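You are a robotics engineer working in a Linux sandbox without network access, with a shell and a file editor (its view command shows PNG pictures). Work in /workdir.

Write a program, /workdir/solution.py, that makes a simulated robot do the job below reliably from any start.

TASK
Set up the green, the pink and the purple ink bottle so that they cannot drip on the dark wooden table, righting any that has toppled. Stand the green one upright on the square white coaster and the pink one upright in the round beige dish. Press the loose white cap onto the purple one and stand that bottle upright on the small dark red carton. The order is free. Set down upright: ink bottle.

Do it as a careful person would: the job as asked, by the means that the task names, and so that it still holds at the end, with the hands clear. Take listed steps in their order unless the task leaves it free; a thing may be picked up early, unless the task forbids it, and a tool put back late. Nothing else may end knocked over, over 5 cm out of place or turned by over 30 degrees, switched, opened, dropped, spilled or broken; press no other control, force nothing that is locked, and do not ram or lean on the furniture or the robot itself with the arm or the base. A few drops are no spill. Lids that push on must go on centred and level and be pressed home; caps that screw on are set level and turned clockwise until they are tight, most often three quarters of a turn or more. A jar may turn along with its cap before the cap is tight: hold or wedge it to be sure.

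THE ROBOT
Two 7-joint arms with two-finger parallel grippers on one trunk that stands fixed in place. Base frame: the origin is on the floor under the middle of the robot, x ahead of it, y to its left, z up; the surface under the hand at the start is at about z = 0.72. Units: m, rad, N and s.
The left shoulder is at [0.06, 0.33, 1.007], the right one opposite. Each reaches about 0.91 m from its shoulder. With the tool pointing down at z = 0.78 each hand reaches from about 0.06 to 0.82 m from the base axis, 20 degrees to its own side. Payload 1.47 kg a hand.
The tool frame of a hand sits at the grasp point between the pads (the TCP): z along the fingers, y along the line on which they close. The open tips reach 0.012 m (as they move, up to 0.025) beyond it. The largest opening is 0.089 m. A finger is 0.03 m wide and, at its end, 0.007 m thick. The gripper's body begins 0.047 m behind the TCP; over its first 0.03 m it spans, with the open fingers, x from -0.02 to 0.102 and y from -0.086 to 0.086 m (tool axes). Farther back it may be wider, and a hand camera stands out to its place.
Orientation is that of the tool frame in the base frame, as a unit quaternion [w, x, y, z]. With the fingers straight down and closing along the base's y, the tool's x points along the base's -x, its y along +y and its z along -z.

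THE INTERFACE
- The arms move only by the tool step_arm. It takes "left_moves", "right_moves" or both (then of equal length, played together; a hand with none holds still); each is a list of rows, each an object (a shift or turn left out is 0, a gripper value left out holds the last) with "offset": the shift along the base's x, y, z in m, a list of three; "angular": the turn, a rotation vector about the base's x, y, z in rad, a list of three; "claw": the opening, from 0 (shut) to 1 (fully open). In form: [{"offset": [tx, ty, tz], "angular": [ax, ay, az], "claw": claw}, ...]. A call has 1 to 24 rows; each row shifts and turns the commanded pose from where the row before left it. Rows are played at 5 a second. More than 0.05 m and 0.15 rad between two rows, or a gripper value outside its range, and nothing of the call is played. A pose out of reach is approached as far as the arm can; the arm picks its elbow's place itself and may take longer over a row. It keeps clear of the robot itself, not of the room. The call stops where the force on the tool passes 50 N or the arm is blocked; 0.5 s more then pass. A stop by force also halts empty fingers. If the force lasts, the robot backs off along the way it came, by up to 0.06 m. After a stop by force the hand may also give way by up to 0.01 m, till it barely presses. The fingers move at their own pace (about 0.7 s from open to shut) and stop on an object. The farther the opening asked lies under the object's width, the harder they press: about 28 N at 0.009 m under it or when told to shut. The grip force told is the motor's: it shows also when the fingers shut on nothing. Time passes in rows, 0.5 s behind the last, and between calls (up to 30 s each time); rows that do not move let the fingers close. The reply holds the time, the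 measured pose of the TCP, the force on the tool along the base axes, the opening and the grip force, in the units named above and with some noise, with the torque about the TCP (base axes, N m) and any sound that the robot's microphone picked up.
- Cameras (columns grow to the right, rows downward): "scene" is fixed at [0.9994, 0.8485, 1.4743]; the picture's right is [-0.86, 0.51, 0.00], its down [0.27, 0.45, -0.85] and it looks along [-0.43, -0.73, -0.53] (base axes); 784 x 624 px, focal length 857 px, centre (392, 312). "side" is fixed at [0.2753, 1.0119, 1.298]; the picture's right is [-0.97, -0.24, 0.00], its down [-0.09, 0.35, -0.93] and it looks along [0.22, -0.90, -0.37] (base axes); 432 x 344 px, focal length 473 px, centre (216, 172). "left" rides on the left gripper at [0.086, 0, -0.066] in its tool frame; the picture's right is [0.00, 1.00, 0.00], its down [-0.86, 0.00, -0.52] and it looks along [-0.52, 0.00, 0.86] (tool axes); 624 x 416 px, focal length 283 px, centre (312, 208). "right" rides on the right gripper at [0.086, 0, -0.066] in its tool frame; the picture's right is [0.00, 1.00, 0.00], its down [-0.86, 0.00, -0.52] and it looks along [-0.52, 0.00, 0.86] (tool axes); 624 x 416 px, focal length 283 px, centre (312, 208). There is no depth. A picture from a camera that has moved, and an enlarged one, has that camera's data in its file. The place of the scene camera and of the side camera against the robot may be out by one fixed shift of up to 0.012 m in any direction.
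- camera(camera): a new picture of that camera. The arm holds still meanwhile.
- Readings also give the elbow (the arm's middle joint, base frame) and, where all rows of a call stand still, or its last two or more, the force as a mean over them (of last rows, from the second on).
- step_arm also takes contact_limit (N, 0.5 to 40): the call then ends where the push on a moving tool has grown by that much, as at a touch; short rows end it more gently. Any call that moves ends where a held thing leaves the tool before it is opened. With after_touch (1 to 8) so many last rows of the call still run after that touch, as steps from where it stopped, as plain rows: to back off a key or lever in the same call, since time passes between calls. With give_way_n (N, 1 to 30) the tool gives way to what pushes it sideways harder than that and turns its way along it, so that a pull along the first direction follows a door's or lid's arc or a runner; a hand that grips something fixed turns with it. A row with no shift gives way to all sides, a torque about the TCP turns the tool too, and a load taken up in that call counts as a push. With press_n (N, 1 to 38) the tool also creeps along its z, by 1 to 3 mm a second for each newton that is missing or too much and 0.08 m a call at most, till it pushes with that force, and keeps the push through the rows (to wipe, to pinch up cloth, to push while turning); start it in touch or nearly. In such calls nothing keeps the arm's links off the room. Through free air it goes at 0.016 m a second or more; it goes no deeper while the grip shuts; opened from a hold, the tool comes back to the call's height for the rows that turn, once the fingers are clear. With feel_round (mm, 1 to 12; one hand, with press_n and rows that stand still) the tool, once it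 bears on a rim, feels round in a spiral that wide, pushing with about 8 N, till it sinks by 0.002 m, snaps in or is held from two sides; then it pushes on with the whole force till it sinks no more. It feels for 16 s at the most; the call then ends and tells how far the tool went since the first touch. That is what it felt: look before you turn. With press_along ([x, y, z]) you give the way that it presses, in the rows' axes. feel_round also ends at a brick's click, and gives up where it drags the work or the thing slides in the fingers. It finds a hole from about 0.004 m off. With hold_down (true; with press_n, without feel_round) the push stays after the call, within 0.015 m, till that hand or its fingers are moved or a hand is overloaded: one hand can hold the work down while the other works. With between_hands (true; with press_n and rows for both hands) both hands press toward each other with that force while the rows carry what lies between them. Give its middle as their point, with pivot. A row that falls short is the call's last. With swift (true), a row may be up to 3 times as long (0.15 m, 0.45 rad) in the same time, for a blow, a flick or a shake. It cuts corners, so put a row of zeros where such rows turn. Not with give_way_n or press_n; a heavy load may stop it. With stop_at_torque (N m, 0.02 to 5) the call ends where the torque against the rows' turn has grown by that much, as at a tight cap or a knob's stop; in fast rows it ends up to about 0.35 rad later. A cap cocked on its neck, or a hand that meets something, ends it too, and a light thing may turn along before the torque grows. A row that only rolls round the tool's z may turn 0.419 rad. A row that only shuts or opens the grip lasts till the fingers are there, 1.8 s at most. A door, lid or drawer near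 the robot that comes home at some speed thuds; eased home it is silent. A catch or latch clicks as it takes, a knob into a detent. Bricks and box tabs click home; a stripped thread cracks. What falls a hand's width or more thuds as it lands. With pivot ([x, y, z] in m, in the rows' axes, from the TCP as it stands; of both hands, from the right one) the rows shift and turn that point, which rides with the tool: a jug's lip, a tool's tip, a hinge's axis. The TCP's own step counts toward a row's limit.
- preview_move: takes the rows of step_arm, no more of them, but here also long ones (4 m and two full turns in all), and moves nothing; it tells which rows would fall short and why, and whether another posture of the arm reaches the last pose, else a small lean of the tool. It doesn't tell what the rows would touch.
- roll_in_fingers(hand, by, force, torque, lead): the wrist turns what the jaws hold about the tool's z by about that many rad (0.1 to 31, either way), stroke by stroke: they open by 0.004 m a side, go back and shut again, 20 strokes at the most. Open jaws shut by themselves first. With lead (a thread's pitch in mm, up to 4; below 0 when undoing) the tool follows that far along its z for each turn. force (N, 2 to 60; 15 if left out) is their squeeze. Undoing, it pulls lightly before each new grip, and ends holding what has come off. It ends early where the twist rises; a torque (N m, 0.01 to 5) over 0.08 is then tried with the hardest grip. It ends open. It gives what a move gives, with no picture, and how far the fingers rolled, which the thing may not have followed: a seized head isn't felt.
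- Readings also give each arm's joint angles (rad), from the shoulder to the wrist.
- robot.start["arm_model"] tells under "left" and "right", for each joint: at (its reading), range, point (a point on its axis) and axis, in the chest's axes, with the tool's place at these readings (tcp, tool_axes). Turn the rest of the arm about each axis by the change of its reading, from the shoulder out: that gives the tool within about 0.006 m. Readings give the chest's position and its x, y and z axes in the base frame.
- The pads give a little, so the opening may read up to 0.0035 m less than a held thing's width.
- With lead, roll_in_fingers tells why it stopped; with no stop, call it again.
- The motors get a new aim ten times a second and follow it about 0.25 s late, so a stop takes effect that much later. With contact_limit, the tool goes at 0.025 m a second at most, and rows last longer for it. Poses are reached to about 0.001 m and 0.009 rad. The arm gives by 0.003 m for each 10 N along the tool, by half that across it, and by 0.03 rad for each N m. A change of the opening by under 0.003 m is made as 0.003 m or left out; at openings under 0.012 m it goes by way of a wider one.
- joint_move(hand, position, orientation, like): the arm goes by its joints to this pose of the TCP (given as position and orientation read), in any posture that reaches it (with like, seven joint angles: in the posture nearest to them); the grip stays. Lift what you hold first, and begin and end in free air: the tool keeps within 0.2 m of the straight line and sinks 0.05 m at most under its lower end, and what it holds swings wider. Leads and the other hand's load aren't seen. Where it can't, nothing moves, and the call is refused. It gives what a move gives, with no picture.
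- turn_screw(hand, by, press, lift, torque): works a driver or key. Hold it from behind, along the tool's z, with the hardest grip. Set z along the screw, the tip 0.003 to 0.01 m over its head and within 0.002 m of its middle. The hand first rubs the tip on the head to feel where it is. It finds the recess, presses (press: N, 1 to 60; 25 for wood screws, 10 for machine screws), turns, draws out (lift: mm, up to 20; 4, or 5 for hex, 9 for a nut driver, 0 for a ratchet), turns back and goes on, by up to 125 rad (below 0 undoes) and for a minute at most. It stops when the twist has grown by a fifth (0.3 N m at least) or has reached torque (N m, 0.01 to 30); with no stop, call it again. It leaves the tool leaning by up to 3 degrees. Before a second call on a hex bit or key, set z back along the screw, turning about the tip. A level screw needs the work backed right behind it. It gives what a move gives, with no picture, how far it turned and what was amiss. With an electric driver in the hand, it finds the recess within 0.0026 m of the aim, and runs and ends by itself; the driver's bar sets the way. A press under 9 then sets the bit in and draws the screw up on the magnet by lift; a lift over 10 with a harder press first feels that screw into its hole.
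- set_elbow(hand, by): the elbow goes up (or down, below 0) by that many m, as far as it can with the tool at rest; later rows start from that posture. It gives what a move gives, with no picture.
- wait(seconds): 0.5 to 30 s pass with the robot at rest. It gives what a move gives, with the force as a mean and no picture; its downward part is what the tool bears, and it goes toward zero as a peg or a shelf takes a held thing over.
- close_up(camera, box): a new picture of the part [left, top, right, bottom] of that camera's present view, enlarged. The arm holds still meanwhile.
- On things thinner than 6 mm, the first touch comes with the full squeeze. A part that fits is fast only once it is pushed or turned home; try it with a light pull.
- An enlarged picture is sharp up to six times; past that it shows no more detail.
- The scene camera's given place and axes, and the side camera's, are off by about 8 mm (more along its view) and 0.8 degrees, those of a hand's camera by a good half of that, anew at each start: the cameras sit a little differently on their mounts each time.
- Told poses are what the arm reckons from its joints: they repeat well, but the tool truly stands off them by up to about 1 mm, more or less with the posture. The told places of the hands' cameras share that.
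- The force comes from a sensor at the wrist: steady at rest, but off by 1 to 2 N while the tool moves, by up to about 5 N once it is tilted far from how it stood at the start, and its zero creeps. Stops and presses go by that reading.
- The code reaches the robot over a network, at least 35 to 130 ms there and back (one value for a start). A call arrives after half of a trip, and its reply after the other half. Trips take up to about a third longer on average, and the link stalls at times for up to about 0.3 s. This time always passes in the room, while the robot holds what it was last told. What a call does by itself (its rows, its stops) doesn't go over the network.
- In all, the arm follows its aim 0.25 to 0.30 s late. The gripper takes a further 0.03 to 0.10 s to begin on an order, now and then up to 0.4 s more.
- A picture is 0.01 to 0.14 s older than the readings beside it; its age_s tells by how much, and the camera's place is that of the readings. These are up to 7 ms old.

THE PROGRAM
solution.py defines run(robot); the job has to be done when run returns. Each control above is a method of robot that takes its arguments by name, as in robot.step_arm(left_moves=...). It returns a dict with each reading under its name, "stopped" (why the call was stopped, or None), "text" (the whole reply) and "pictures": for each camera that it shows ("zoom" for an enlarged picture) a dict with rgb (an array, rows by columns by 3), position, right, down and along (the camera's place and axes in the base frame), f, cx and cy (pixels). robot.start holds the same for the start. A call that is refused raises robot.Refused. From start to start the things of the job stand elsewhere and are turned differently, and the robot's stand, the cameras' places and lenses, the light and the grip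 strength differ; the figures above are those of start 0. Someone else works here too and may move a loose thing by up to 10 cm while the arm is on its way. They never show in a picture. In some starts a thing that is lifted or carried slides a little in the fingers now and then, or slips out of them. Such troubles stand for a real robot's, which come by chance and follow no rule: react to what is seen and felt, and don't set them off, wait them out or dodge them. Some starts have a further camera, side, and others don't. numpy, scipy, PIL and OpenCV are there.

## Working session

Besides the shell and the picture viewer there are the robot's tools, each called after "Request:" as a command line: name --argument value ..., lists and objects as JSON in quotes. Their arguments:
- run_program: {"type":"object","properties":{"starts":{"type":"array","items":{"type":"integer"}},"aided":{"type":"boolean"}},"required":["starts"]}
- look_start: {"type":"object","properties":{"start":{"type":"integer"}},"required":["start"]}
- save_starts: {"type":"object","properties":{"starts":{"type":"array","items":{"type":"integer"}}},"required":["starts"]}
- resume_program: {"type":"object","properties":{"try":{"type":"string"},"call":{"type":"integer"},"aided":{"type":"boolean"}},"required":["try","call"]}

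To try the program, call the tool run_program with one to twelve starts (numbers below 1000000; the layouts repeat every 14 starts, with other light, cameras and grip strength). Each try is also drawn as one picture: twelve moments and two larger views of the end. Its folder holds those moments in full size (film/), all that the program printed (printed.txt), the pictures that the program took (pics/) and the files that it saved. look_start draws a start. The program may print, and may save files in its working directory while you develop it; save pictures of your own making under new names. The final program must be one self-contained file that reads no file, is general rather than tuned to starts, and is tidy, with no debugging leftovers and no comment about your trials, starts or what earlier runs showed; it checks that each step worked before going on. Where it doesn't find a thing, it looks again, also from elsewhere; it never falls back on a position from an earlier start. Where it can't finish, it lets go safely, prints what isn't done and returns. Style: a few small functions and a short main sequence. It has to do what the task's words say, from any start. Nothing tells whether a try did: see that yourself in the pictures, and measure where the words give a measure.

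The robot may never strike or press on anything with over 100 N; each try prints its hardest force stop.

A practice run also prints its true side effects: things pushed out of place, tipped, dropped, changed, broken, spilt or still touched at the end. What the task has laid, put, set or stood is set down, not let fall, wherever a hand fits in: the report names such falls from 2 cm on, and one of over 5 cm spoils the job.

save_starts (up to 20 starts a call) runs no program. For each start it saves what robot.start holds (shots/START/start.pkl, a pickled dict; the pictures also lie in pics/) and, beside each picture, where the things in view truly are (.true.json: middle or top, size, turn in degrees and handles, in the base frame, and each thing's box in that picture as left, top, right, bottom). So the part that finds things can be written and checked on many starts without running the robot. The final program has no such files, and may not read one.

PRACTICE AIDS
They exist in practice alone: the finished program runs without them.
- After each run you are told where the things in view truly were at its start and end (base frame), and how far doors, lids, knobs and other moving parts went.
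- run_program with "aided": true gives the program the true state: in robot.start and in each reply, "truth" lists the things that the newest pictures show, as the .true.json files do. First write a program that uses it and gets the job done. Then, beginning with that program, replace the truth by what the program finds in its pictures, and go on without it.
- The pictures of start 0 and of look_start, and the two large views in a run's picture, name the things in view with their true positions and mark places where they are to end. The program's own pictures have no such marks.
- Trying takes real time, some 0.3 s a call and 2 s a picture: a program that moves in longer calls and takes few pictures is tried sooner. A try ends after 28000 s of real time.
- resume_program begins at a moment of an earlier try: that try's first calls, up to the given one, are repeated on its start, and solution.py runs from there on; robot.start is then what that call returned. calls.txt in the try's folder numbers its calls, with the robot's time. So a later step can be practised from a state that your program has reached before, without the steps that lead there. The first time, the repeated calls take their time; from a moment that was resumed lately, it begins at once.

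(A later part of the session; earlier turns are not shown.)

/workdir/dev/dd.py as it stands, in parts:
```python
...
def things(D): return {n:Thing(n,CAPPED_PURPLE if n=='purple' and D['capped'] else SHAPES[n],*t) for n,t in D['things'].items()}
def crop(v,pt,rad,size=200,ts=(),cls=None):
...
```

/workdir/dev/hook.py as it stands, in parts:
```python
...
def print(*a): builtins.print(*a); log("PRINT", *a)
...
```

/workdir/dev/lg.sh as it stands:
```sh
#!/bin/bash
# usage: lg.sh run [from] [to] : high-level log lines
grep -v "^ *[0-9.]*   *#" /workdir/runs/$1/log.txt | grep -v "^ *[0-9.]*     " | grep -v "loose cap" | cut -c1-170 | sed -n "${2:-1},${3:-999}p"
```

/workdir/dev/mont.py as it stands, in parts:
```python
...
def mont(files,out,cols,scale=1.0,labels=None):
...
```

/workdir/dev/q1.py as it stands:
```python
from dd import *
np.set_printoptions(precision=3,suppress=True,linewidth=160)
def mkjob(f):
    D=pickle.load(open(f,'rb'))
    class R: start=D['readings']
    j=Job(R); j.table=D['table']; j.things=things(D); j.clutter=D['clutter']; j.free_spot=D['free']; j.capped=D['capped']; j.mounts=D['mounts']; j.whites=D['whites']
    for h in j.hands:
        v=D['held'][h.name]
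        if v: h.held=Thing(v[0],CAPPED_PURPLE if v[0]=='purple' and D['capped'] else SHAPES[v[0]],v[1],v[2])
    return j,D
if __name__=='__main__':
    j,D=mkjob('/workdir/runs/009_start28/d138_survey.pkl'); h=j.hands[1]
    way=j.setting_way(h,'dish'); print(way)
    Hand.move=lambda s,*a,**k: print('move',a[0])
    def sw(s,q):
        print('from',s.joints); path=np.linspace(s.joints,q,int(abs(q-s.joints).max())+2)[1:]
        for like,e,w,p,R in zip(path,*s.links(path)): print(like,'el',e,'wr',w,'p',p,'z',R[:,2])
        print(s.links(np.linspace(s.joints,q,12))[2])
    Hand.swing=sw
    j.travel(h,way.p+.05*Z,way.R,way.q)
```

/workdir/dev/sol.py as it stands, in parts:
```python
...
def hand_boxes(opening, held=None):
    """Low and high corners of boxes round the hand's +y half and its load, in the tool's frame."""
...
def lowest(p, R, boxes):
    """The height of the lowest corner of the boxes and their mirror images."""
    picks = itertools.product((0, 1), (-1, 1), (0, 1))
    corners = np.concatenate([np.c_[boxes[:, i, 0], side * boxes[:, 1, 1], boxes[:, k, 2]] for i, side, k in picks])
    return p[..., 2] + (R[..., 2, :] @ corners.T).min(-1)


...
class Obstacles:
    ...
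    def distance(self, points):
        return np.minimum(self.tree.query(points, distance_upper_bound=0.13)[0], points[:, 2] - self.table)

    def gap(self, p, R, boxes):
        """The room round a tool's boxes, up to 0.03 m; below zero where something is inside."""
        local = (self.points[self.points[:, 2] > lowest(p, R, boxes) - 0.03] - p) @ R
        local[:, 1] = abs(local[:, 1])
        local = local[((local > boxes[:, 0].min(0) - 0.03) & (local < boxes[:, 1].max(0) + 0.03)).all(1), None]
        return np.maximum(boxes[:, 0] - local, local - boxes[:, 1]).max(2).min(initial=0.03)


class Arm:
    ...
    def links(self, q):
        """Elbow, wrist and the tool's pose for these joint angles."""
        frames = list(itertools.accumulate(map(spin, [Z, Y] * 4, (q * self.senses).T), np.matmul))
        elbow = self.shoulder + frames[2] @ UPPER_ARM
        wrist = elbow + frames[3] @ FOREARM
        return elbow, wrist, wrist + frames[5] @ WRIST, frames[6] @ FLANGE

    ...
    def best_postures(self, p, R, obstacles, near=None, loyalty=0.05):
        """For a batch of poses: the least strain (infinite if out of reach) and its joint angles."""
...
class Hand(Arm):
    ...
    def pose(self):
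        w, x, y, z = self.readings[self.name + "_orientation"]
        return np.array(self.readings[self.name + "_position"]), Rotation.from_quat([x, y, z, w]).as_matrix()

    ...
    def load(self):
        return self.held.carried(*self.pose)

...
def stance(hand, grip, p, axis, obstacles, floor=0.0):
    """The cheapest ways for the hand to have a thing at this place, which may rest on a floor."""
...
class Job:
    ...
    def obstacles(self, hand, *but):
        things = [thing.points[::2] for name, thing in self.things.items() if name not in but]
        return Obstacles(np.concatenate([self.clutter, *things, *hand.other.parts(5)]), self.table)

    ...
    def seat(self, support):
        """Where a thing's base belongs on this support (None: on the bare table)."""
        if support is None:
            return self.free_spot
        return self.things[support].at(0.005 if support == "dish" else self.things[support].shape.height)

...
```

Request:
run_program --starts '[100,101,102,103,104,105,106,107,109,110,111,113]' --aided true

```text
start 100: the program ran to its end; ended at 442 s after 434 calls; force stops 0; side effects: none; picture: runs/015_start100/film.png
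truly, at the start (base frame, m): ink refill middle [0.62, 0.097, 0.79], turned -180.0 degrees; coaster blank middle [0.537, -0.076, 0.722], turned -3.0 degrees; ink refill middle [0.701, 0.034, 0.734], turned -127.0 degrees; sorting dish middle [0.521, 0.124, 0.738], turned -98.0 degrees; ink refill middle [0.531, -0.187, 0.765], turned -152.0 degrees; gems carton middle [0.778, 0.076, 0.75], turned 6.0 degrees; ink refill cap middle [0.625, -0.2, 0.825], turned 180.0 degrees; storage box middle [0.66, -0.2, 0.795], turned 180.0 degrees; ink refill middle [0.625, -0.2, 0.769], turned 180.0 degrees; lid middle [0.785, -0.19, 0.814], turned 180.0 degrees; button jar middle [0.785, -0.19, 0.769], turned 180.0 degrees; ink refill cap middle [0.62, 0.097, 0.841], turned -180.0 degrees; ink refill cap middle [0.53, 0.03, 0.731], turned 180.0 degrees; packing tape middle [0.495, 0.285, 0.744], turned 180.0 degrees; ink refill cap middle [0.746, 0.0, 0.734], turned -127.0 degrees; rubber stamp middle [0.64, 0.09, 0.735], turned 180.0 degrees
truly, at the end (base frame, m): ink refill middle [0.537, -0.076, 0.764], turned 135.0 degrees; coaster blank middle [0.537, -0.076, 0.722], turned -3.0 degrees; ink refill middle [0.521, 0.125, 0.77], turned 141.0 degrees; sorting dish middle [0.521, 0.124, 0.738], turned -98.0 degrees; ink refill middle [0.778, 0.076, 0.825], turned -123.0 degrees; gems carton middle [0.778, 0.076, 0.75], turned 6.0 degrees; ink refill cap middle [0.521, 0.125, 0.826], turned 141.0 degrees; ink refill cap middle [0.625, -0.2, 0.825], turned 180.0 degrees; packing tape middle [0.495, 0.285, 0.744], turned 180.0 degrees; ink refill cap middle [0.537, -0.076, 0.815], turned 135.0 degrees; ink refill middle [0.625, -0.2, 0.769], turned 180.0 degrees; storage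 box middle [0.66, -0.2, 0.795], turned 180.0 degrees; file folder middle [0.651, 0.591, 0.903], turned -133.0 degrees; file folder middle [0.651, 0.59, 0.897], turned -133.0 degrees; ring binder middle [0.649, 0.591, 0.869], turned -133.0 degrees; file folder middle [0.665, 0.595, 0.908], turned -133.0 degrees
Looking again: the dish is not where it was
Looking again: the dish is not where it was
Looking again: the dish is not where it was
All three bottles stand in their places and the purple one is capped.

start 101: the program ran to its end; ended at 314 s after 295 calls; force stops 0; side effects: none; picture: runs/015_start101/film.png
truly, at the start (base frame, m): ink refill middle [0.67, 0.047, 0.79], turned -180.0 degrees; coaster blank middle [0.558, -0.106, 0.722], turned 62.0 degrees; ink refill middle [0.749, -0.026, 0.734], turned -105.0 degrees; sorting dish middle [0.514, 0.071, 0.738], turned 101.0 degrees; ink refill middle [0.483, -0.302, 0.765], turned 93.0 degrees; gems carton middle [0.746, -0.088, 0.75], turned 65.0 degrees; ink refill cap middle [0.67, 0.047, 0.841], turned -180.0 degrees; ink refill cap middle [0.675, -0.25, 0.825], turned 180.0 degrees; packing tape middle [0.545, 0.235, 0.744], turned 180.0 degrees; ink refill middle [0.675, -0.25, 0.769], turned 180.0 degrees; storage box middle [0.71, -0.25, 0.795], turned 180.0 degrees; ink refill cap middle [0.58, -0.02, 0.731], turned 180.0 degrees; rubber stamp middle [0.69, 0.04, 0.735], turned 180.0 degrees; lid middle [0.835, -0.24, 0.814], turned 180.0 degrees
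truly, at the end (base frame, m): ink refill middle [0.559, -0.105, 0.764], turned 150.0 degrees; coaster blank middle [0.558, -0.106, 0.722], turned 62.0 degrees; ink refill middle [0.516, 0.072, 0.77], turned -45.0 degrees; sorting dish middle [0.514, 0.071, 0.738], turned 101.0 degrees; ink refill middle [0.747, -0.087, 0.825], turned 95.0 degrees; gems carton middle [0.746, -0.088, 0.75], turned 65.0 degrees; ink refill cap middle [0.559, -0.105, 0.815], turned 150.0 degrees; packing tape middle [0.545, 0.235, 0.744], turned 180.0 degrees; ink refill cap middle [0.516, 0.072, 0.826], turned -45.0 degrees; ink refill cap middle [0.675, -0.25, 0.825], turned 180.0 degrees; ink refill middle [0.675, -0.25, 0.769], turned 180.0 degrees; storage box middle [0.71, -0.25, 0.795], turned 180.0 degrees; file folder middle [0.701, 0.541, 0.903], turned -133.0 degrees; file folder middle [0.701, 0.54, 0.897], turned -133.0 degrees; ring binder middle [0.699, 0.541, 0.869], turned -133.0 degrees; file folder middle [0.715, 0.545, 0.908], turned -133.0 degrees
All three bottles stand in their places and the purple one is capped.

start 102: the program ran to its end; ended at 342 s after 334 calls; force stops 0; side effects: none; picture: runs/015_start102/film.png
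truly, at the start (base frame, m): ink refill middle [0.62, 0.147, 0.79], turned -180.0 degrees; coaster blank middle [0.658, -0.016, 0.722], turned 9.0 degrees; ink refill middle [0.7, 0.076, 0.734], turned -100.0 degrees; sorting dish middle [0.479, 0.186, 0.738], turned 59.0 degrees; ink refill middle [0.437, -0.127, 0.765], turned -175.0 degrees; gems carton middle [0.791, 0.127, 0.75], turned 36.0 degrees; ink refill cap middle [0.625, -0.15, 0.825], turned 180.0 degrees; ink refill cap middle [0.62, 0.147, 0.841], turned -180.0 degrees; ink refill middle [0.625, -0.15, 0.769], turned 180.0 degrees; packing tape middle [0.495, 0.335, 0.744], turned 180.0 degrees; storage box middle [0.66, -0.15, 0.795], turned 180.0 degrees; ink refill cap middle [0.53, 0.08, 0.731], turned 180.0 degrees; rubber stamp middle [0.64, 0.14, 0.735], turned 180.0 degrees; lid middle [0.785, -0.14, 0.814], turned 180.0 degrees; button jar middle [0.785, -0.14, 0.769], turned 180.0 degrees
truly, at the end (base frame, m): ink refill middle [0.66, -0.017, 0.764], turned -180.0 degrees; coaster blank middle [0.658, -0.016, 0.722], turned 9.0 degrees; ink refill middle [0.479, 0.187, 0.77], turned -96.0 degrees; sorting dish middle [0.479, 0.186, 0.738], turned 59.0 degrees; ink refill middle [0.794, 0.124, 0.825], turned -107.0 degrees; gems carton middle [0.791, 0.127, 0.75], turned 36.0 degrees; ink refill cap middle [0.479, 0.187, 0.826], turned -96.0 degrees; packing tape middle [0.495, 0.335, 0.744], turned 180.0 degrees; ink refill cap middle [0.625, -0.15, 0.825], turned 180.0 degrees; ink refill middle [0.625, -0.15, 0.769], turned 180.0 degrees; storage box middle [0.66, -0.15, 0.795], turned 180.0 degrees; rubber stamp middle [0.64, 0.14, 0.735], turned 180.0 degrees; ink refill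 cap middle [0.66, -0.017, 0.815], turned -180.0 degrees; ink refill cap middle [0.794, 0.124, 0.881], turned -143.0 degrees; paper pad middle [0.764, 0.269, 0.75], turned 179.0 degrees; lid middle [0.785, -0.14, 0.814], turned 180.0 degrees
Looking again: the dish is not where it was
All three bottles stand in their places and the purple one is capped.

start 103: the program ran to its end; ended at 278 s after 268 calls; force stops 0; side effects: none; picture: runs/015_start103/film.png
truly, at the start (base frame, m): ink refill middle [0.67, 0.047, 0.79], turned -180.0 degrees; coaster blank middle [0.708, -0.128, 0.722], turned -179.0 degrees; ink refill middle [0.701, -0.017, 0.734], turned -123.0 degrees; sorting dish middle [0.54, 0.09, 0.738], turned 180.0 degrees; ink refill middle [0.572, -0.113, 0.765], turned -176.0 degrees; gems carton middle [0.799, 0.027, 0.75], turned -91.0 degrees; ink refill cap middle [0.675, -0.25, 0.825], turned 180.0 degrees; packing tape middle [0.545, 0.235, 0.744], turned 180.0 degrees; ink refill cap middle [0.67, 0.047, 0.841], turned -180.0 degrees; ink refill middle [0.675, -0.25, 0.769], turned 180.0 degrees; storage box middle [0.71, -0.25, 0.795], turned 180.0 degrees; ink refill cap middle [0.58, -0.02, 0.731], turned 180.0 degrees
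truly, at the end (base frame, m): ink refill middle [0.708, -0.129, 0.764], turned 120.0 degrees; coaster blank middle [0.708, -0.128, 0.722], turned -179.0 degrees; ink refill middle [0.544, 0.092, 0.77], turned -20.0 degrees; sorting dish middle [0.54, 0.09, 0.738], turned 180.0 degrees; ink refill middle [0.801, 0.028, 0.825], turned -146.0 degrees; gems carton middle [0.799, 0.027, 0.75], turned -91.0 degrees; ink refill cap middle [0.544, 0.092, 0.826], turned -20.0 degrees; packing tape middle [0.545, 0.235, 0.744], turned 180.0 degrees; ink refill cap middle [0.675, -0.25, 0.825], turned 180.0 degrees; ink refill middle [0.675, -0.25, 0.769], turned 180.0 degrees; storage box middle [0.71, -0.25, 0.795], turned 180.0 degrees; ink refill cap middle [0.708, -0.129, 0.815], turned 120.0 degrees; file folder middle [0.701, 0.541, 0.903], turned -133.0 degrees; file folder middle [0.701, 0.54, 0.897], turned -133.0 degrees; ring binder middle [0.699, 0.541, 0.869], turned -133.0 degrees; file folder middle [0.715, 0.545, 0.908], turned -133.0 degrees
All three bottles stand in their places and the purple one is capped.

start 104: the program ran to its end; ended at 284 s after 270 calls; force stops 0; side effects: none; picture: runs/015_start104/film.png
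truly, at the start (base frame, m): ink refill middle [0.62, 0.047, 0.79], turned -180.0 degrees; coaster blank middle [0.547, -0.108, 0.722], turned -82.0 degrees; ink refill middle [0.608, -0.055, 0.734], turned -122.0 degrees; sorting dish middle [0.509, 0.086, 0.738], turned 2.0 degrees; ink refill middle [0.476, -0.019, 0.765], turned 158.0 degrees; gems carton middle [0.759, -0.016, 0.75], turned -156.0 degrees; packing tape middle [0.495, 0.235, 0.744], turned 180.0 degrees; ink refill cap middle [0.62, 0.047, 0.841], turned -180.0 degrees; ink refill cap middle [0.625, -0.25, 0.825], turned 180.0 degrees; file folder middle [0.651, 0.541, 0.903], turned -133.0 degrees; file folder middle [0.651, 0.54, 0.897], turned -133.0 degrees; ink refill cap middle [0.53, -0.02, 0.731], turned 180.0 degrees; ring binder middle [0.649, 0.541, 0.869], turned -133.0 degrees; file folder middle [0.665, 0.545, 0.908], turned -133.0 degrees; rubber stamp middle [0.64, 0.04, 0.735], turned 180.0 degrees; file folder middle [0.675, 0.549, 0.913], turned -133.0 degrees
truly, at the end (base frame, m): ink refill middle [0.548, -0.107, 0.764], turned 165.0 degrees; coaster blank middle [0.547, -0.108, 0.722], turned -82.0 degrees; ink refill middle [0.51, 0.086, 0.77], turned -121.0 degrees; sorting dish middle [0.509, 0.086, 0.738], turned 2.0 degrees; ink refill middle [0.76, -0.016, 0.825], turned 143.0 degrees; gems carton middle [0.759, -0.016, 0.75], turned -156.0 degrees; ink refill cap middle [0.625, -0.25, 0.825], turned 180.0 degrees; packing tape middle [0.495, 0.235, 0.744], turned 180.0 degrees; ink refill cap middle [0.51, 0.086, 0.826], turned -121.0 degrees; ink refill cap middle [0.548, -0.107, 0.815], turned 165.0 degrees; ink refill middle [0.625, -0.25, 0.769],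 turned 180.0 degrees; storage box middle [0.66, -0.25, 0.795], turned 180.0 degrees; file folder middle [0.651, 0.541, 0.903], turned -133.0 degrees; file folder middle [0.651, 0.54, 0.897], turned -133.0 degrees; ring binder middle [0.649, 0.541, 0.869], turned -133.0 degrees; file folder middle [0.665, 0.545, 0.908], turned -133.0 degrees
All three bottles stand in their places and the purple one is capped.

start 105: the program ran to its end; ended at 498 s after 436 calls; force stops 0; side effects: none; picture: runs/015_start105/film.png
truly, at the start (base frame, m): ink refill middle [0.62, 0.097, 0.79], turned -180.0 degrees; coaster blank middle [0.467, -0.085, 0.722], turned 61.0 degrees; ink refill middle [0.697, 0.007, 0.734], turned 83.0 degrees; sorting dish middle [0.49, 0.14, 0.738], turned 180.0 degrees; ink refill middle [0.551, -0.198, 0.765], turned 83.0 degrees; gems carton middle [0.747, -0.055, 0.75], turned -15.0 degrees; file folder middle [0.651, 0.591, 0.903], turned -133.0 degrees; file folder middle [0.651, 0.59, 0.897], turned -133.0 degrees; file folder middle [0.665, 0.595, 0.908], turned -133.0 degrees; file folder middle [0.675, 0.599, 0.913], turned -133.0 degrees; ring binder middle [0.649, 0.591, 0.869], turned -133.0 degrees; ink refill cap middle [0.625, -0.2, 0.825], turned 180.0 degrees; paper pad middle [0.645, 0.585, 0.789], turned -178.0 degrees; wire tray middle [0.645, 0.585, 0.79], turned 180.0 degrees; paper pad middle [0.645, 0.585, 0.773], turned 180.0 degrees; ink refill middle [0.625, -0.2, 0.769], turned 180.0 degrees
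truly, at the end (base frame, m): ink refill middle [0.466, -0.085, 0.764], turned 143.0 degrees; coaster blank middle [0.467, -0.085, 0.722], turned 61.0 degrees; ink refill middle [0.49, 0.137, 0.77], turned 72.0 degrees; sorting dish middle [0.49, 0.14, 0.738], turned 180.0 degrees; ink refill middle [0.745, -0.055, 0.825], turned 67.0 degrees; gems carton middle [0.747, -0.055, 0.75], turned -15.0 degrees; ink refill cap middle [0.49, 0.137, 0.826], turned 72.0 degrees; ink refill cap middle [0.625, -0.2, 0.825], turned 180.0 degrees; packing tape middle [0.495, 0.285, 0.744], turned 180.0 degrees; ink refill cap middle [0.466, -0.085, 0.815], turned 143.0 degrees; ink refill middle [0.625, -0.2, 0.769], turned 180.0 degrees; storage box middle [0.66, -0.2, 0.795], turned 180.0 degrees; file folder middle [0.651, 0.591, 0.903], turned -133.0 degrees; file folder middle [0.651, 0.59, 0.897], turned -133.0 degrees; ring binder middle [0.649, 0.591, 0.869], turned -133.0 degrees; file folder middle [0.665, 0.595, 0.908], turned -133.0 degrees
truly, parts that move: clamp lamp power switch slides from 0 (shut) to 14 (open) mm: 0 at the start, 0 to 0 on the way, 0 at the end
Looking again: the green left the fingers
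Looking again: the green left the fingers
All three bottles stand in their places and the purple one is capped.

start 106: the program ran to its end; ended at 464 s after 412 calls; force stops 0; side effects: none; picture: runs/015_start106/film.png
truly, at the start (base frame, m): ink refill middle [0.62, 0.097, 0.79], turned -180.0 degrees; coaster blank middle [0.587, -0.071, 0.722], turned -80.0 degrees; ink refill middle [0.697, 0.007, 0.734], turned 85.0 degrees; sorting dish middle [0.44, 0.128, 0.738], turned -103.0 degrees; ink refill middle [0.434, -0.163, 0.765], turned 154.0 degrees; gems carton middle [0.703, -0.043, 0.75], turned 175.0 degrees; ink refill cap middle [0.62, 0.097, 0.841], turned -180.0 degrees; ink refill cap middle [0.625, -0.2, 0.825], turned 180.0 degrees; packing tape middle [0.495, 0.285, 0.744], turned 180.0 degrees; ink refill cap middle [0.53, 0.03, 0.731], turned 180.0 degrees; ink refill middle [0.625, -0.2, 0.769], turned 180.0 degrees; rubber stamp middle [0.64, 0.09, 0.735], turned 180.0 degrees; storage box middle [0.66, -0.2, 0.795], turned 180.0 degrees; paper pad middle [0.764, 0.219, 0.75], turned 179.0 degrees; paper pad middle [0.76, 0.223, 0.738], turned 178.0 degrees
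truly, at the end (base frame, m): ink refill middle [0.587, -0.072, 0.764], turned 150.0 degrees; coaster blank middle [0.587, -0.071, 0.722], turned -80.0 degrees; ink refill middle [0.439, 0.125, 0.77], turned 71.0 degrees; sorting dish middle [0.44, 0.128, 0.738], turned -103.0 degrees; ink refill middle [0.702, -0.044, 0.825], turned 107.0 degrees; gems carton middle [0.703, -0.043, 0.75], turned 175.0 degrees; ink refill cap middle [0.439, 0.125, 0.826], turned 71.0 degrees; ink refill cap middle [0.625, -0.2, 0.825], turned 180.0 degrees; packing tape middle [0.495, 0.285, 0.744], turned 180.0 degrees; ink refill middle [0.625, -0.2, 0.769], turned 180.0 degrees; storage box middle [0.66, -0.2, 0.795], turned 180.0 degrees; ink refill cap middle [0.587, -0.072, 0.815], turned 150.0 degrees; ink refill cap middle [0.702, -0.044, 0.881], turned -166.0 degrees; file folder middle [0.651, 0.591, 0.903], turned -133.0 degrees; file folder middle [0.651, 0.59, 0.897], turned -133.0 degrees; ring binder middle [0.649, 0.591, 0.869], turned -133.0 degrees
All three bottles stand in their places and the purple one is capped.

start 107: the program ran to its end; ended at 303 s after 281 calls; force stops 0; side effects: none; picture: runs/015_start107/film.png
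truly, at the start (base frame, m): ink refill middle [0.62, 0.147, 0.79], turned -180.0 degrees; coaster blank middle [0.5, 0.002, 0.722], turned -85.0 degrees; ink refill middle [0.684, 0.063, 0.734], turned 76.0 degrees; sorting dish middle [0.469, 0.19, 0.738], turned -32.0 degrees; ink refill middle [0.574, 0.016, 0.765], turned 3.0 degrees; gems carton middle [0.801, 0.089, 0.75], turned 92.0 degrees; ink refill cap middle [0.625, -0.15, 0.825], turned 180.0 degrees; ink refill cap middle [0.62, 0.147, 0.841], turned -180.0 degrees; packing tape middle [0.495, 0.335, 0.744], turned 180.0 degrees; ink refill middle [0.625, -0.15, 0.769], turned 180.0 degrees; storage box middle [0.66, -0.15, 0.795], turned 180.0 degrees; ink refill cap middle [0.53, 0.08, 0.731], turned 180.0 degrees
truly, at the end (base frame, m): ink refill middle [0.5, 0.002, 0.764], turned -179.0 degrees; coaster blank middle [0.5, 0.002, 0.722], turned -85.0 degrees; ink refill middle [0.469, 0.19, 0.77], turned 51.0 degrees; sorting dish middle [0.469, 0.19, 0.738], turned -32.0 degrees; ink refill middle [0.802, 0.088, 0.825], turned 5.0 degrees; gems carton middle [0.801, 0.089, 0.75], turned 92.0 degrees; ink refill cap middle [0.469, 0.19, 0.826], turned 51.0 degrees; packing tape middle [0.495, 0.335, 0.744], turned 180.0 degrees; ink refill cap middle [0.625, -0.15, 0.825], turned 180.0 degrees; ink refill middle [0.625, -0.15, 0.769], turned 180.0 degrees; storage box middle [0.66, -0.15, 0.795], turned 180.0 degrees; ink refill cap middle [0.5, 0.002, 0.815], turned -179.0 degrees; rubber stamp middle [0.64, 0.14, 0.735], turned 180.0 degrees; paper pad middle [0.764, 0.269, 0.75], turned 179.0 degrees; lid middle [0.785, -0.14, 0.814], turned 180.0 degrees; file folder middle [0.651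, 0.641, 0.903], turned -133.0 degrees
All three bottles stand in their places and the purple one is capped.

start 109: the program ran to its end; ended at 313 s after 310 calls; force stops 0; side effects: none; picture: runs/015_start109/film.png
truly, at the start (base frame, m): ink refill middle [0.62, 0.097, 0.79], turned -180.0 degrees; coaster blank middle [0.447, -0.107, 0.722], turned 106.0 degrees; ink refill middle [0.607, 0.006, 0.734], turned 67.0 degrees; sorting dish middle [0.474, 0.132, 0.738], turned -1.0 degrees; ink refill middle [0.614, -0.035, 0.765], turned -86.0 degrees; gems carton middle [0.751, 0.034, 0.75], turned -68.0 degrees; ink refill cap middle [0.625, -0.2, 0.825], turned 180.0 degrees; ink refill middle [0.625, -0.2, 0.769], turned 180.0 degrees; storage box middle [0.66, -0.2, 0.795], turned 180.0 degrees; lid middle [0.785, -0.19, 0.814], turned 180.0 degrees; ink refill cap middle [0.62, 0.097, 0.841], turned -180.0 degrees; packing tape middle [0.495, 0.285, 0.744], turned 180.0 degrees; button jar middle [0.785, -0.19, 0.769], turned 180.0 degrees; ink refill cap middle [0.659, -0.016, 0.734], turned 67.0 degrees; ink refill cap middle [0.53, 0.03, 0.731], turned 180.0 degrees; rubber stamp middle [0.64, 0.09, 0.735], turned 180.0 degrees
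truly, at the end (base frame, m): ink refill middle [0.447, -0.107, 0.764], turned 150.0 degrees; coaster blank middle [0.447, -0.107, 0.722], turned 106.0 degrees; ink refill middle [0.475, 0.132, 0.77], turned 67.0 degrees; sorting dish middle [0.474, 0.132, 0.738], turned -1.0 degrees; ink refill middle [0.752, 0.033, 0.825], turned -57.0 degrees; gems carton middle [0.751, 0.034, 0.75], turned -68.0 degrees; ink refill cap middle [0.475, 0.132, 0.826], turned 67.0 degrees; ink refill cap middle [0.447, -0.107, 0.815], turned 150.0 degrees; ink refill cap middle [0.625, -0.2, 0.825], turned 180.0 degrees; packing tape middle [0.495, 0.285, 0.744], turned 180.0 degrees; ink refill middle [0.625, -0.2, 0.769], turned 180.0 degrees; storage box middle [0.66, -0.2, 0.795], turned 180.0 degrees; file folder middle [0.651, 0.591, 0.903], turned -133.0 degrees; file folder middle [0.651, 0.59, 0.897], turned -133.0 degrees; ring binder middle [0.649, 0.591, 0.869], turned -133.0 degrees; file folder middle [0.665, 0.595, 0.908], turned -133.0 degrees
All three bottles stand in their places and the purple one is capped.

start 110: the program ran to its end; ended at 297 s after 296 calls; force stops 0; side effects: none; picture: runs/015_start110/film.png
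truly, at the start (base frame, m): ink refill middle [0.62, 0.047, 0.79], turned -180.0 degrees; coaster blank middle [0.634, -0.099, 0.722], turned -78.0 degrees; ink refill middle [0.698, -0.037, 0.734], turned 81.0 degrees; sorting dish middle [0.526, 0.097, 0.738], turned -46.0 degrees; ink refill middle [0.477, -0.126, 0.765], turned -19.0 degrees; gems carton middle [0.775, -0.089, 0.75], turned -63.0 degrees; ink refill cap middle [0.625, -0.25, 0.825], turned 180.0 degrees; ink refill cap middle [0.62, 0.047, 0.841], turned -180.0 degrees; packing tape middle [0.495, 0.235, 0.744], turned 180.0 degrees; ink refill middle [0.625, -0.25, 0.769], turned 180.0 degrees; storage box middle [0.66, -0.25, 0.795], turned 180.0 degrees; ink refill cap middle [0.53, -0.02, 0.731], turned 180.0 degrees; rubber stamp middle [0.64, 0.04, 0.735], turned 180.0 degrees; lid middle [0.785, -0.24, 0.814], turned 180.0 degrees; paper pad middle [0.764, 0.169, 0.75], turned 179.0 degrees
truly, at the end (base frame, m): ink refill middle [0.634, -0.099, 0.764], turned -180.0 degrees; coaster blank middle [0.634, -0.099, 0.722], turned -78.0 degrees; ink refill middle [0.525, 0.097, 0.77], turned -8.0 degrees; sorting dish middle [0.526, 0.097, 0.738], turned -46.0 degrees; ink refill middle [0.775, -0.09, 0.825], turned -20.0 degrees; gems carton middle [0.775, -0.089, 0.75], turned -63.0 degrees; ink refill cap middle [0.625, -0.25, 0.825], turned 180.0 degrees; ink refill cap middle [0.525, 0.097, 0.826], turned -8.0 degrees; packing tape middle [0.495, 0.235, 0.744], turned 180.0 degrees; ink refill middle [0.625, -0.25, 0.769], turned 180.0 degrees; storage box middle [0.66, -0.25, 0.795], turned 180.0 degrees; ink refill cap middle [0.634, -0.099, 0.815], turned -180.0 degrees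; file folder middle [0.651, 0.541, 0.903], turned -133.0 degrees; file folder middle [0.651, 0.54, 0.897], turned -133.0 degrees; ring binder middle [0.649, 0.541, 0.869], turned -133.0 degrees; file folder middle [0.665, 0.545, 0.908], turned -133.0 degrees
All three bottles stand in their places and the purple one is capped.

start 111: the program ran to its end; ended at 425 s after 386 calls; force stops 0; side effects: none; picture: runs/015_start111/film.png
truly, at the start (base frame, m): ink refill middle [0.62, 0.147, 0.79], turned -180.0 degrees; coaster blank middle [0.476, -0.031, 0.722], turned 10.0 degrees; ink refill middle [0.694, 0.039, 0.734], turned 80.0 degrees; sorting dish middle [0.477, 0.172, 0.738], turned -55.0 degrees; ink refill middle [0.44, -0.152, 0.765], turned -136.0 degrees; gems carton middle [0.669, -0.024, 0.75], turned 152.0 degrees; ink refill cap middle [0.62, 0.147, 0.841], turned -180.0 degrees; ink refill cap middle [0.625, -0.15, 0.825], turned 180.0 degrees; packing tape middle [0.495, 0.335, 0.744], turned 180.0 degrees; ink refill middle [0.625, -0.15, 0.769], turned 180.0 degrees; storage box middle [0.66, -0.15, 0.795], turned 180.0 degrees; rubber stamp middle [0.64, 0.14, 0.735], turned 180.0 degrees; paper pad middle [0.764, 0.269, 0.75], turned 179.0 degrees; paper pad middle [0.76, 0.273, 0.738], turned 178.0 degrees; paper pad middle [0.762, 0.273, 0.726], turned -180.0 degrees; ink refill cap middle [0.53, 0.08, 0.731], turned 180.0 degrees
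truly, at the end (base frame, m): ink refill middle [0.476, -0.029, 0.764], turned 145.0 degrees; coaster blank middle [0.476, -0.031, 0.722], turned 10.0 degrees; ink refill middle [0.478, 0.173, 0.77], turned 54.0 degrees; sorting dish middle [0.477, 0.172, 0.738], turned -55.0 degrees; ink refill middle [0.67, -0.024, 0.825], turned -136.0 degrees; gems carton middle [0.669, -0.024, 0.75], turned 152.0 degrees; ink refill cap middle [0.478, 0.173, 0.826], turned 54.0 degrees; packing tape middle [0.495, 0.335, 0.744], turned 180.0 degrees; ink refill cap middle [0.625, -0.15, 0.825], turned 180.0 degrees; ink refill cap middle [0.476, -0.029, 0.815], turned 145.0 degrees; ink refill middle [0.625, -0.15, 0.769], turned 180.0 degrees; storage box middle [0.66, -0.15, 0.795], turned 180.0 degrees; ink refill cap middle [0.67, -0.024, 0.881], turned 150.0 degrees; rubber stamp middle [0.64, 0.14, 0.735], turned 180.0 degrees; paper pad middle [0.764, 0.269, 0.75], turned 179.0 degrees; lid middle [0.785, -0.14, 0.814], turned 180.0 degrees
Looking again: the left hand has no free way
Looking again: the left hand has no free way
Looking again: the left hand has no free way
Looking again: the left hand fell short
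While backing off: the left hand fell short
Looking again: the pink left the fingers
All three bottles stand in their places and the purple one is capped.

start 113: the program ran to its end; ended at 291 s after 277 calls; force stops 0; side effects: none; picture: runs/015_start113/film.png
truly, at the start (base frame, m): ink refill middle [0.62, 0.097, 0.79], turned -180.0 degrees; coaster blank middle [0.521, -0.046, 0.722], turned 173.0 degrees; ink refill middle [0.676, 0.068, 0.78], turned -154.0 degrees; sorting dish middle [0.46, 0.137, 0.738], turned -121.0 degrees; ink refill middle [0.521, -0.208, 0.765], turned -134.0 degrees; gems carton middle [0.752, 0.049, 0.75], turned 148.0 degrees; ink refill cap middle [0.625, -0.2, 0.825], turned 180.0 degrees; ink refill cap middle [0.62, 0.097, 0.841], turned -180.0 degrees; ink refill middle [0.625, -0.2, 0.769], turned 180.0 degrees; storage box middle [0.66, -0.2, 0.795], turned 180.0 degrees; ink refill cap middle [0.53, 0.03, 0.731], turned 180.0 degrees; packing tape middle [0.495, 0.285, 0.744], turned 180.0 degrees; rubber stamp middle [0.64, 0.09, 0.735], turned 180.0 degrees; ink refill cap middle [0.721, 0.043, 0.802], turned -154.0 degrees; lid middle [0.785, -0.19, 0.814], turned 180.0 degrees; button jar middle [0.785, -0.19, 0.769], turned 180.0 degrees
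truly, at the end (base frame, m): ink refill middle [0.521, -0.045, 0.764], turned 165.0 degrees; coaster blank middle [0.521, -0.046, 0.722], turned 173.0 degrees; ink refill middle [0.462, 0.136, 0.77], turned -135.0 degrees; sorting dish middle [0.46, 0.137, 0.738], turned -121.0 degrees; ink refill middle [0.751, 0.049, 0.825], turned -103.0 degrees; gems carton middle [0.752, 0.049, 0.75], turned 148.0 degrees; ink refill cap middle [0.462, 0.136, 0.826], turned -135.0 degrees; ink refill cap middle [0.625, -0.2, 0.825], turned 180.0 degrees; packing tape middle [0.495, 0.285, 0.744], turned 180.0 degrees; ink refill middle [0.625, -0.2, 0.769], turned 180.0 degrees; storage box middle [0.66, -0.2, 0.795], turned 180.0 degrees; ink refill cap middle [0.521, -0.045, 0.815], turned 165.0 degrees; file folder middle [0.651, 0.591, 0.903], turned -133.0 degrees; file folder middle [0.651, 0.59, 0.897], turned -133.0 degrees; ring binder middle [0.649, 0.591, 0.869], turned -133.0 degrees; file folder middle [0.665, 0.595, 0.908], turned -133.0 degrees
truly, parts that move: clamp lamp power switch slides from 0 (shut) to 14 (open) mm: 0 at the start, 0 to 0 on the way, 0 at the end
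All three bottles stand in their places and the purple one is capped.
```

```bash
cd /workdir; grep -h "vacated" runs/015_*/log.txt | cut -c1-130 | sort -k3,4 | awk '{k=$3$4; n[k]++; if(n[k]<=5||$4=="True")print} END{for(k in n)print k,n[k]}'; dev/lg.sh 015_start111 | grep -v "refit\|gain\|vacated"| cut -c1-140; grep -B12 -A6 "Looking again: the left hand fell short" runs/015_start111/log.txt | cut -c1-200
```

```text
 163.8 vacated? dish False [[0.18, 0.22], [0.04, 0.07], [0.12, 0.41]]
 188.6 vacated? dish False [[0.01, 0.08], [0.14, 0.35], [0.14, 0.34]]
 223.7 vacated? dish False [[0.01, 0.07], [0.2, 0.28], [0.07, 0.29]]
 340.8 vacated? dish False [[0.07, 0.08], [0.13, 0.35], [0.04, 0.23]]
 373.6 vacated? dish False [[0.28, 0.44], [0.0, 0.0], [0.03, 0.42]]
 182.4 vacated? dish True [[0.21, 0.2], [0.18, 0.0], [0.03, 0.24]]
 188.6 vacated? dish True [[0.16, 0.2], [0.13, 0.33], [0.03, 0.05]]
 203.8 vacated? dish True [[0.21, 0.19], [0.22, 0.0], [0.02, 0.25]]
 222.4 vacated? dish True [[0.2, 0.23], [0.23, 0.01], [0.04, 0.25]]
dishFalse 9
dishTrue 4
  45.5 SURVEY table 0.7201 undone ['pink', 'green', 'purple', 'cap']
  45.5 PLAN cap right cost 0.5 a0 h19 hd104/59 gap27/30
  45.5 taking cap right cost 0.5 a0 h19 hd104/59 gap27/30
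  90.4 SET_DOWN
 104.9 PRESS_CAP
 111.8 cap on top cap p[0.4411, -0.1518, 0.8101] a[0.0, 0.0, 1.0] err [1.1, 0.2, -0.9] tilt 0/0 off [0.6, -0.2, 0.0] views 3 merit 0.64
 134.7 PLAN pink left cost 3.8 a88 h64 hd-9/29 gap7/25
 134.7 taking pink left cost 3.8 a88 h64 hd-9/29 gap7/25
 151.8 SET_DOWN
 151.8 BACK_OFF
 162.8 SURVEY table 0.7201 undone ['pink', 'green', 'purple']
 162.8 SET_DOWN
 162.8 BACK_OFF
 175.6 SURVEY table 0.7201 undone ['pink', 'green', 'purple']
 175.6 SET_DOWN
 175.6 BACK_OFF
 188.2 SURVEY table 0.7201 undone ['pink', 'green', 'purple']
 188.2 PUT_ASIDE
 199.4 BACK_OFF
 200.5 PRINT While backing off: the left hand fell short
 207.3 SURVEY table 0.7201 undone ['pink', 'green', 'purple']
 207.3 PUT_ASIDE
 212.5 BACK_OFF
 264.7 SURVEY table 0.7201 undone ['pink', 'green', 'purple']
 264.7 PLAN pink right cost 1.9 a-65 h75 hd66/-90 gap7/25
 264.7 taking pink right cost 1.9 a-65 h75 hd66/-90 gap7/25
 292.7 SET_DOWN
 301.1 load pink p[0.479, 0.1728, 0.7744] a[0.0, -0.0, 1.0] err [-0.8, -0.3, 1.4] tilt 0/1 
 317.7 PLAN green left cost 0.4 a20 h65 hd-15/-45 gap30/30
 317.7 taking green left cost 0.4 a20 h65 hd-15/-45 gap30/30
 334.3 SET_DOWN
 338.3 load green p[0.4763, -0.0301, 0.7497] a[0.0, -0.0, 1.0] err [0.4, -0.1, -0.3] tilt 0/0 
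 350.4 PLAN purple left cost 0.7 a20 h75 hd-75/-75 gap30/22
 350.4 taking purple left cost 0.7 a20 h75 hd-75/-75 gap30/22
 365.4 SET_DOWN
 372.7 load purple p[0.6709, -0.0232, 0.8064] a[0.0, 0.0, 1.0] err [-0.1, -0.1, 0.4] tilt 0/0 
 425.0 SURVEY table 0.7201 undone []
 425.0 PRINT All three bottles stand in their places and the purple one is capped.
 425.0 END real 1012
 188.2 SURVEY table 0.7201 undone ['pink', 'green', 'purple']
 188.2     green p[0.6211, 0.1469, 0.7501] a[0.0, 0.0, 1.0] err [1.1, -0.1, 0.1] tilt 0/0 merit 0.69
 188.2     purple p[0.4405, -0.1516, 0.7201] a[0.0, 0.0, 1.0] err [0.5, 0.4, 0.1] tilt 0/0 merit 0.81
 188.2     coaster p[0.4763, -0.0309, 0.7201] a[0.0, 0.0, 1.0] err [0.3, 0.1, 0.1] tilt 0/0 merit 0.99
 188.2     dish p[0.4793, 0.1724, 0.7201] a[0.0, 0.0, 1.0] err [2.3, 0.4, 0.1] tilt 0/0 merit 0.85
 188.2     carton p[0.6699, -0.0249, 0.7201] a[0.0, 0.0, 1.0] err [0.9, -0.9, 0.1] tilt 0/0 merit 0.55
 188.2 PUT_ASIDE
 188.2   #160 joint l 0 [0.7008, 0.1049, 0.8924] F [0.0, -0.1, -0.4] w 0.0281 q [0.2, 0.9, 0.4, 0.9, -0.4, 1.4, 0.9] dq 0.01 el [0.32, 0.26, 1.14]  
 194.1   #161 joint l 0 [0.6941, 0.144, 0.9488] F [0.0, -0.2, -0.5] w 0.0281 q [0.1, 0.7, 0.6, 1.2, -0.9, 1.4, 1.6] dq 0.04 el [0.28, 0.28, 1.2]  
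 195.7   #162 joint l 0 [0.6247, 0.1984, 0.8765] F [0.1, -0.3, -1.3] w 0.0281 q [0.2, 0.8, 0.5, 1.5, -1.3, 1.7, 2.1] dq 0.01 el [0.29, 0.26, 1.19]  
 197.1   #163 joint l 0 [0.583, 0.2102, 0.8697] F [0.2, 0.1, -0.7] w 0.0281 q [0.3, 0.8, 0.5, 1.9, -1.6, 1.9, 2.6] dq 0.05 el [0.29, 0.24, 1.18]  
 198.4   #164 step_ l 2 [0.5863, 0.208, 0.8293] F [-1.6, -0.9, 17.3] w 0.0281 q [0.3, 0.9, 0.5, 1.8, -1.6, 1.9, 2.7]  el [0.3, 0.23, 1.15]  
 199.4 PRINT Looking again: the left hand fell short
 199.4 BACK_OFF
 199.4   #165 step_ l 2 [0.5835, 0.2102, 0.8605] F [0.3, 0.0, -0.5] w 0.0281 q [0.3, 0.8, 0.5, 1.8, -1.6, 1.9, 2.6]  el [0.29, 0.23, 1.17]  
 200.5 PRINT While backing off: the left hand fell short
 200.5   #167 step_ r 1 [0.4504, -0.29, 1.0304] F [-0.1, 0.3, -0.3] w 0.02 q [-0.5, -0.8, 0.3, 2.7, 1.2, 0.8, -1.5]  el [-0.08, -0.24, 1.25]  
 201.3   #168 joint r 0 [0.5443, -0.2521, 1.0536] F [0.0, 0.6, -0.7] w 0.02 q [-0.4, -0.2, 0.2, 2.2, 1.0, 1.1, -1.7] dq 0.03 el [0.06, -0.32, 1.3]  
 202.9   #169 joint r 0 [0.624, -0.2707, 1.0002] F [0.3, 0.5, -0.6] w 0.02 q [-0.4, 0.4, 0.2, 1.6, 0.8, 1.4, -2.0] dq 0.02 el [0.21, -0.38, 1.26]  
```

```bash
cd /workdir && grep -A12 "207.3 PUT_ASIDE" runs/015_start111/log.txt | cut -c1-250; ls runs/015_start111/film runs/015_start111/*survey* runs/015_start100/*vac*; cd dev; cat > q5.py <<'E'
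from q1 import *
j,D=mkjob(sys.argv[1]); h=[h for h in j.hands if h.held][0]; print(h.joints,h.pose[0],h.held.p,h.held.axis,j.free_spot)
ob=j.obstacles(h,'dish')
for w in stance(h,h.held,j.seat('dish'),Z,ob):
    print('way %.1f'%w.cost,w.p,w.q,w.gap)
    ob2=j.obstacles(h); boxes=hand_boxes(h.width,h.held); start,R0=h.pose; p=w.p+.05*Z
    H=np.arange(.03,.34,.03)
    ups, overs = (np.array([np.r_[end[:2], max(end[2], j.table + x)] for x in H]) for end in (start, p))
    cu,f=h.best_postures(ups,np.array([R0]*len(H)),ob2,h.joints,3); co,l=h.best_postures(overs,np.array([w.R]*len(H)),ob2,w.q,3)
    for i,x in enumerate(H):
        _,wr,ps,Rs=h.links(np.linspace(f[i],l[i],31))
        print('  %.2f up %.1f over %.1f'%(x,min(cu[i],99),min(co[i],99)),'low %.3f wrist %.3f gap %.3f'%(lowest(ps,Rs,boxes).min()-j.table,ob2.distance(wr).min()-.06,min(ob2.gap(a,b,boxes) for a,b in zip(ps,Rs))),l[i].round(1))
    break
E
python q5.py $(ls ../runs/015_start111/*survey* | sed -n 2p)
```

```text
 207.3 PUT_ASIDE
 207.3   #175 step_ l 2 [0.5838, 0.2109, 0.8999] F [0.3, 0.1, -0.7] w 0.0281 q [0.3, 0.7, 0.5, 1.9, -1.6, 1.9, 2.6]  el [0.27, 0.24, 1.2]  
 209.9   #176 joint l 0 [0.5837, 0.2106, 0.9007] F [0.3, -0.1, -0.8] w 0.0281 q [-0.0, 0.9, 0.9, 1.9, -1.9, 2.2, 2.5] dq 0.06 el [0.31, 0.3, 1.16]  
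 211.2   #177 step_ l 3 [0.5847, 0.2111, 0.8309] F [-0.1, 0.0, 1.0] w 0.0177 q [0.0, 1.1, 0.8, 1.8, -1.9, 2.2, 2.6]  el [0.33, 0.28, 1.11] thud, thud stopped in row 3 (left hand): the held thing left the tool; the comman
 212.5 PRINT Looking again: the pink left the fingers
 212.5 BACK_OFF
 212.5   #178 step_ l 1 [0.5848, 0.2111, 0.8313] F [0.2, 0.3, 2.2] w 0.0384 q [0.0, 1.1, 0.8, 1.8, -1.9, 2.2, 2.6]  el [0.33, 0.28, 1.12]  
 213.5   #179 step_ l 2 [0.552, 0.1546, 0.8329] F [0.1, -0.2, -0.2] w 0.0384 q [0.2, 1.1, 0.9, 1.7, -1.8, 2.3, 2.6]  el [0.33, 0.25, 1.1]  
 214.6   #180 step_ l 3 [0.5515, 0.1555, 0.9198] F [0.4, 0.0, 0.5] w 0.0384 q [0.1, 0.9, 1.0, 1.8, -1.8, 2.3, 2.5]  el [0.31, 0.27, 1.15]  
 217.1   #181 joint l 0 [0.5296, 0.2737, 1.0216] F [0.3, -0.4, 0.0] w 0.0384 q [-0.1, 0.3, 0.8, 1.9, -1.2, 1.9, 1.6] dq 0.04 el [0.19, 0.3, 1.27]  
 218.9   #182 joint l 0 [0.4777, 0.3147, 1.1157] F [0.4, -0.3, 0.1] w 0.0384 q [-0.3, -0.2, 0.7, 2.0, -0.7, 1.5, 0.6] dq 0.01 el [0.04, 0.29, 1.3]  
 220.7   #183 joint l 0 [0.4318, 0.2927, 1.0382] F [0.3, -0.3, 0.0] w 0.0384 q [-0.3, -0.4, 0.6, 2.2, -0.2, 1.3, 0.1] dq 0.00 el [0.01, 0.28, 1.3]  
 222.1   #184 joint l 0 [0.4162, 0.2601, 1.0039] F [0.2, 0.0, 0.6] w 0.0384 q [-0.4, -0.5, 0.5, 2.4, 0.3, 1.2, -0.4] dq 0.01 el [-0.02, 0.27, 1.29]  
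runs/015_start100/d169_vacated.pkl
runs/015_start100/d196_vacated.pkl
runs/015_start100/d221_vacated.pkl
runs/015_start111/d039_survey.pkl
runs/015_start111/d139_survey.pkl
runs/015_start111/d149_survey.pkl
runs/015_start111/d159_survey.pkl
runs/015_start111/d174_survey.pkl
runs/015_start111/d221_survey.pkl
runs/015_start111/d386_survey.pkl

runs/015_start111/film:
00_0s.png
01_35s.png
02_89s.png
03_107s.png
04_144s.png
05_185s.png
06_245s.png
07_301s.png
08_343s.png
09_364s.png
10_383s.png
11_425s.png
[0.208 1.178 0.251 0.754 0.131 1.237 0.094] [0.715 0.042 0.796] [-0.064  0.     0.025] [ 0.999  0.    -0.036] [0.595 0.23  0.72 ]
way 1.9 [0.463 0.156 0.79 ] [-0.079  1.422  1.118  2.186 -2.21   2.594  2.7  ] 0.026705427449191382
  0.03 up 1.0 over 1.0 low -0.117 wrist 0.005 gap -0.034 [-0.1  1.4  1.2  2.3 -2.2  2.7  2.6]
  0.06 up 1.0 over 1.0 low -0.117 wrist 0.005 gap -0.034 [-0.1  1.4  1.2  2.3 -2.2  2.7  2.6]
  0.09 up 1.0 over 1.0 low -0.109 wrist 0.008 gap -0.034 [-0.1  1.4  1.2  2.3 -2.2  2.7  2.6]
  0.12 up 1.5 over 1.0 low -0.094 wrist 0.011 gap -0.035 [-0.1  1.4  1.2  2.3 -2.2  2.7  2.6]
  0.15 up 4.0 over 1.0 low -0.050 wrist 0.066 gap -0.021 [-0.2  1.3  1.3  2.3 -2.1  2.6  2.6]
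  0.18 up 99.0 over 1.1 low 0.073 wrist 0.193 gap 0.005 [-0.2  1.2  1.3  2.3 -2.   2.6  2.6]
  0.21 up 99.0 over 1.2 low 0.088 wrist 0.216 gap 0.012 [-0.2  1.2  1.4  2.3 -2.1  2.6  2.5]
  0.24 up 99.0 over 1.5 low 0.106 wrist 0.239 gap 0.017 [-0.3  1.2  1.5  2.4 -2.1  2.7  2.4]
  0.27 up 99.0 over 1.7 low 0.138 wrist 0.274 gap 0.030 [-0.3  1.1  1.6  2.3 -2.   2.6  2.4]
  0.30 up 99.0 over 1.9 low 0.157 wrist 0.298 gap 0.030 [-0.3  1.1  1.6  2.3 -2.1  2.7  2.3]
  0.33 up 99.0 over 2.3 low 0.177 wrist 0.321 gap 0.030 [-0.3  1.1  1.7  2.3 -2.1  2.7  2.2]
```

```bash
cd /workdir/dev; cat > q6.py <<'E'
from q1 import *
j,D=mkjob('../runs/015_start111/d159_survey.pkl'); h=j.hands[0]; print(j.free_spot)
for w in stance(h,h.held,j.free_spot,Z,j.obstacles(h)): print('way %.1f'%w.cost,w.p,w.R[:,2],w.R[:,0],w.q,w.gap)
D,V=load('../runs/015_start111/d174_survey.pkl',4); print([v.camera for v in V],pose(D,'left'))
D2,V2=load('../runs/015_start111/d221_survey.pkl'); print(things(D2)['pink'].p,things(D2)['pink'].axis)
pt=np.array([.58,.2,.8])
mont([crop(v,pt,.16,330) for v in V[1:]]+[crop(V2[-1],pt,.16,330)],'m0.png',4)
E
python q6.py
```

```text
[0.595 0.23  0.72 ]
way 22.8 [0.584 0.21  0.785] [ 0.5    0.865 -0.036] [0.018 0.032 0.999] [ 0.281  1.04   0.517  1.741 -1.708  1.953  2.7  ] -0.007698318154217558
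way 23.7 [0.579 0.214 0.785] [ 0.707  0.707 -0.036] [0.026 0.026 0.999] [-0.004  1.042  0.749  2.047 -2.084  2.031  2.7  ] -0.007837642243770988
way 23.8 [0.575 0.219 0.785] [ 0.865  0.5   -0.036] [0.032 0.018 0.999] [-0.155  0.964  0.756  2.293 -2.371  1.951  2.7  ] -0.007834128359405397
['left', 'right', 'right', 'scene'] (array([0.584, 0.21 , 0.86 ]), array([[ 0.018,  0.867,  0.498],
       [ 0.03 , -0.499,  0.866],
       [ 0.999, -0.001, -0.035]]))
[0.584 0.205 0.734] [-0.405 -0.914  0.01 ]
```

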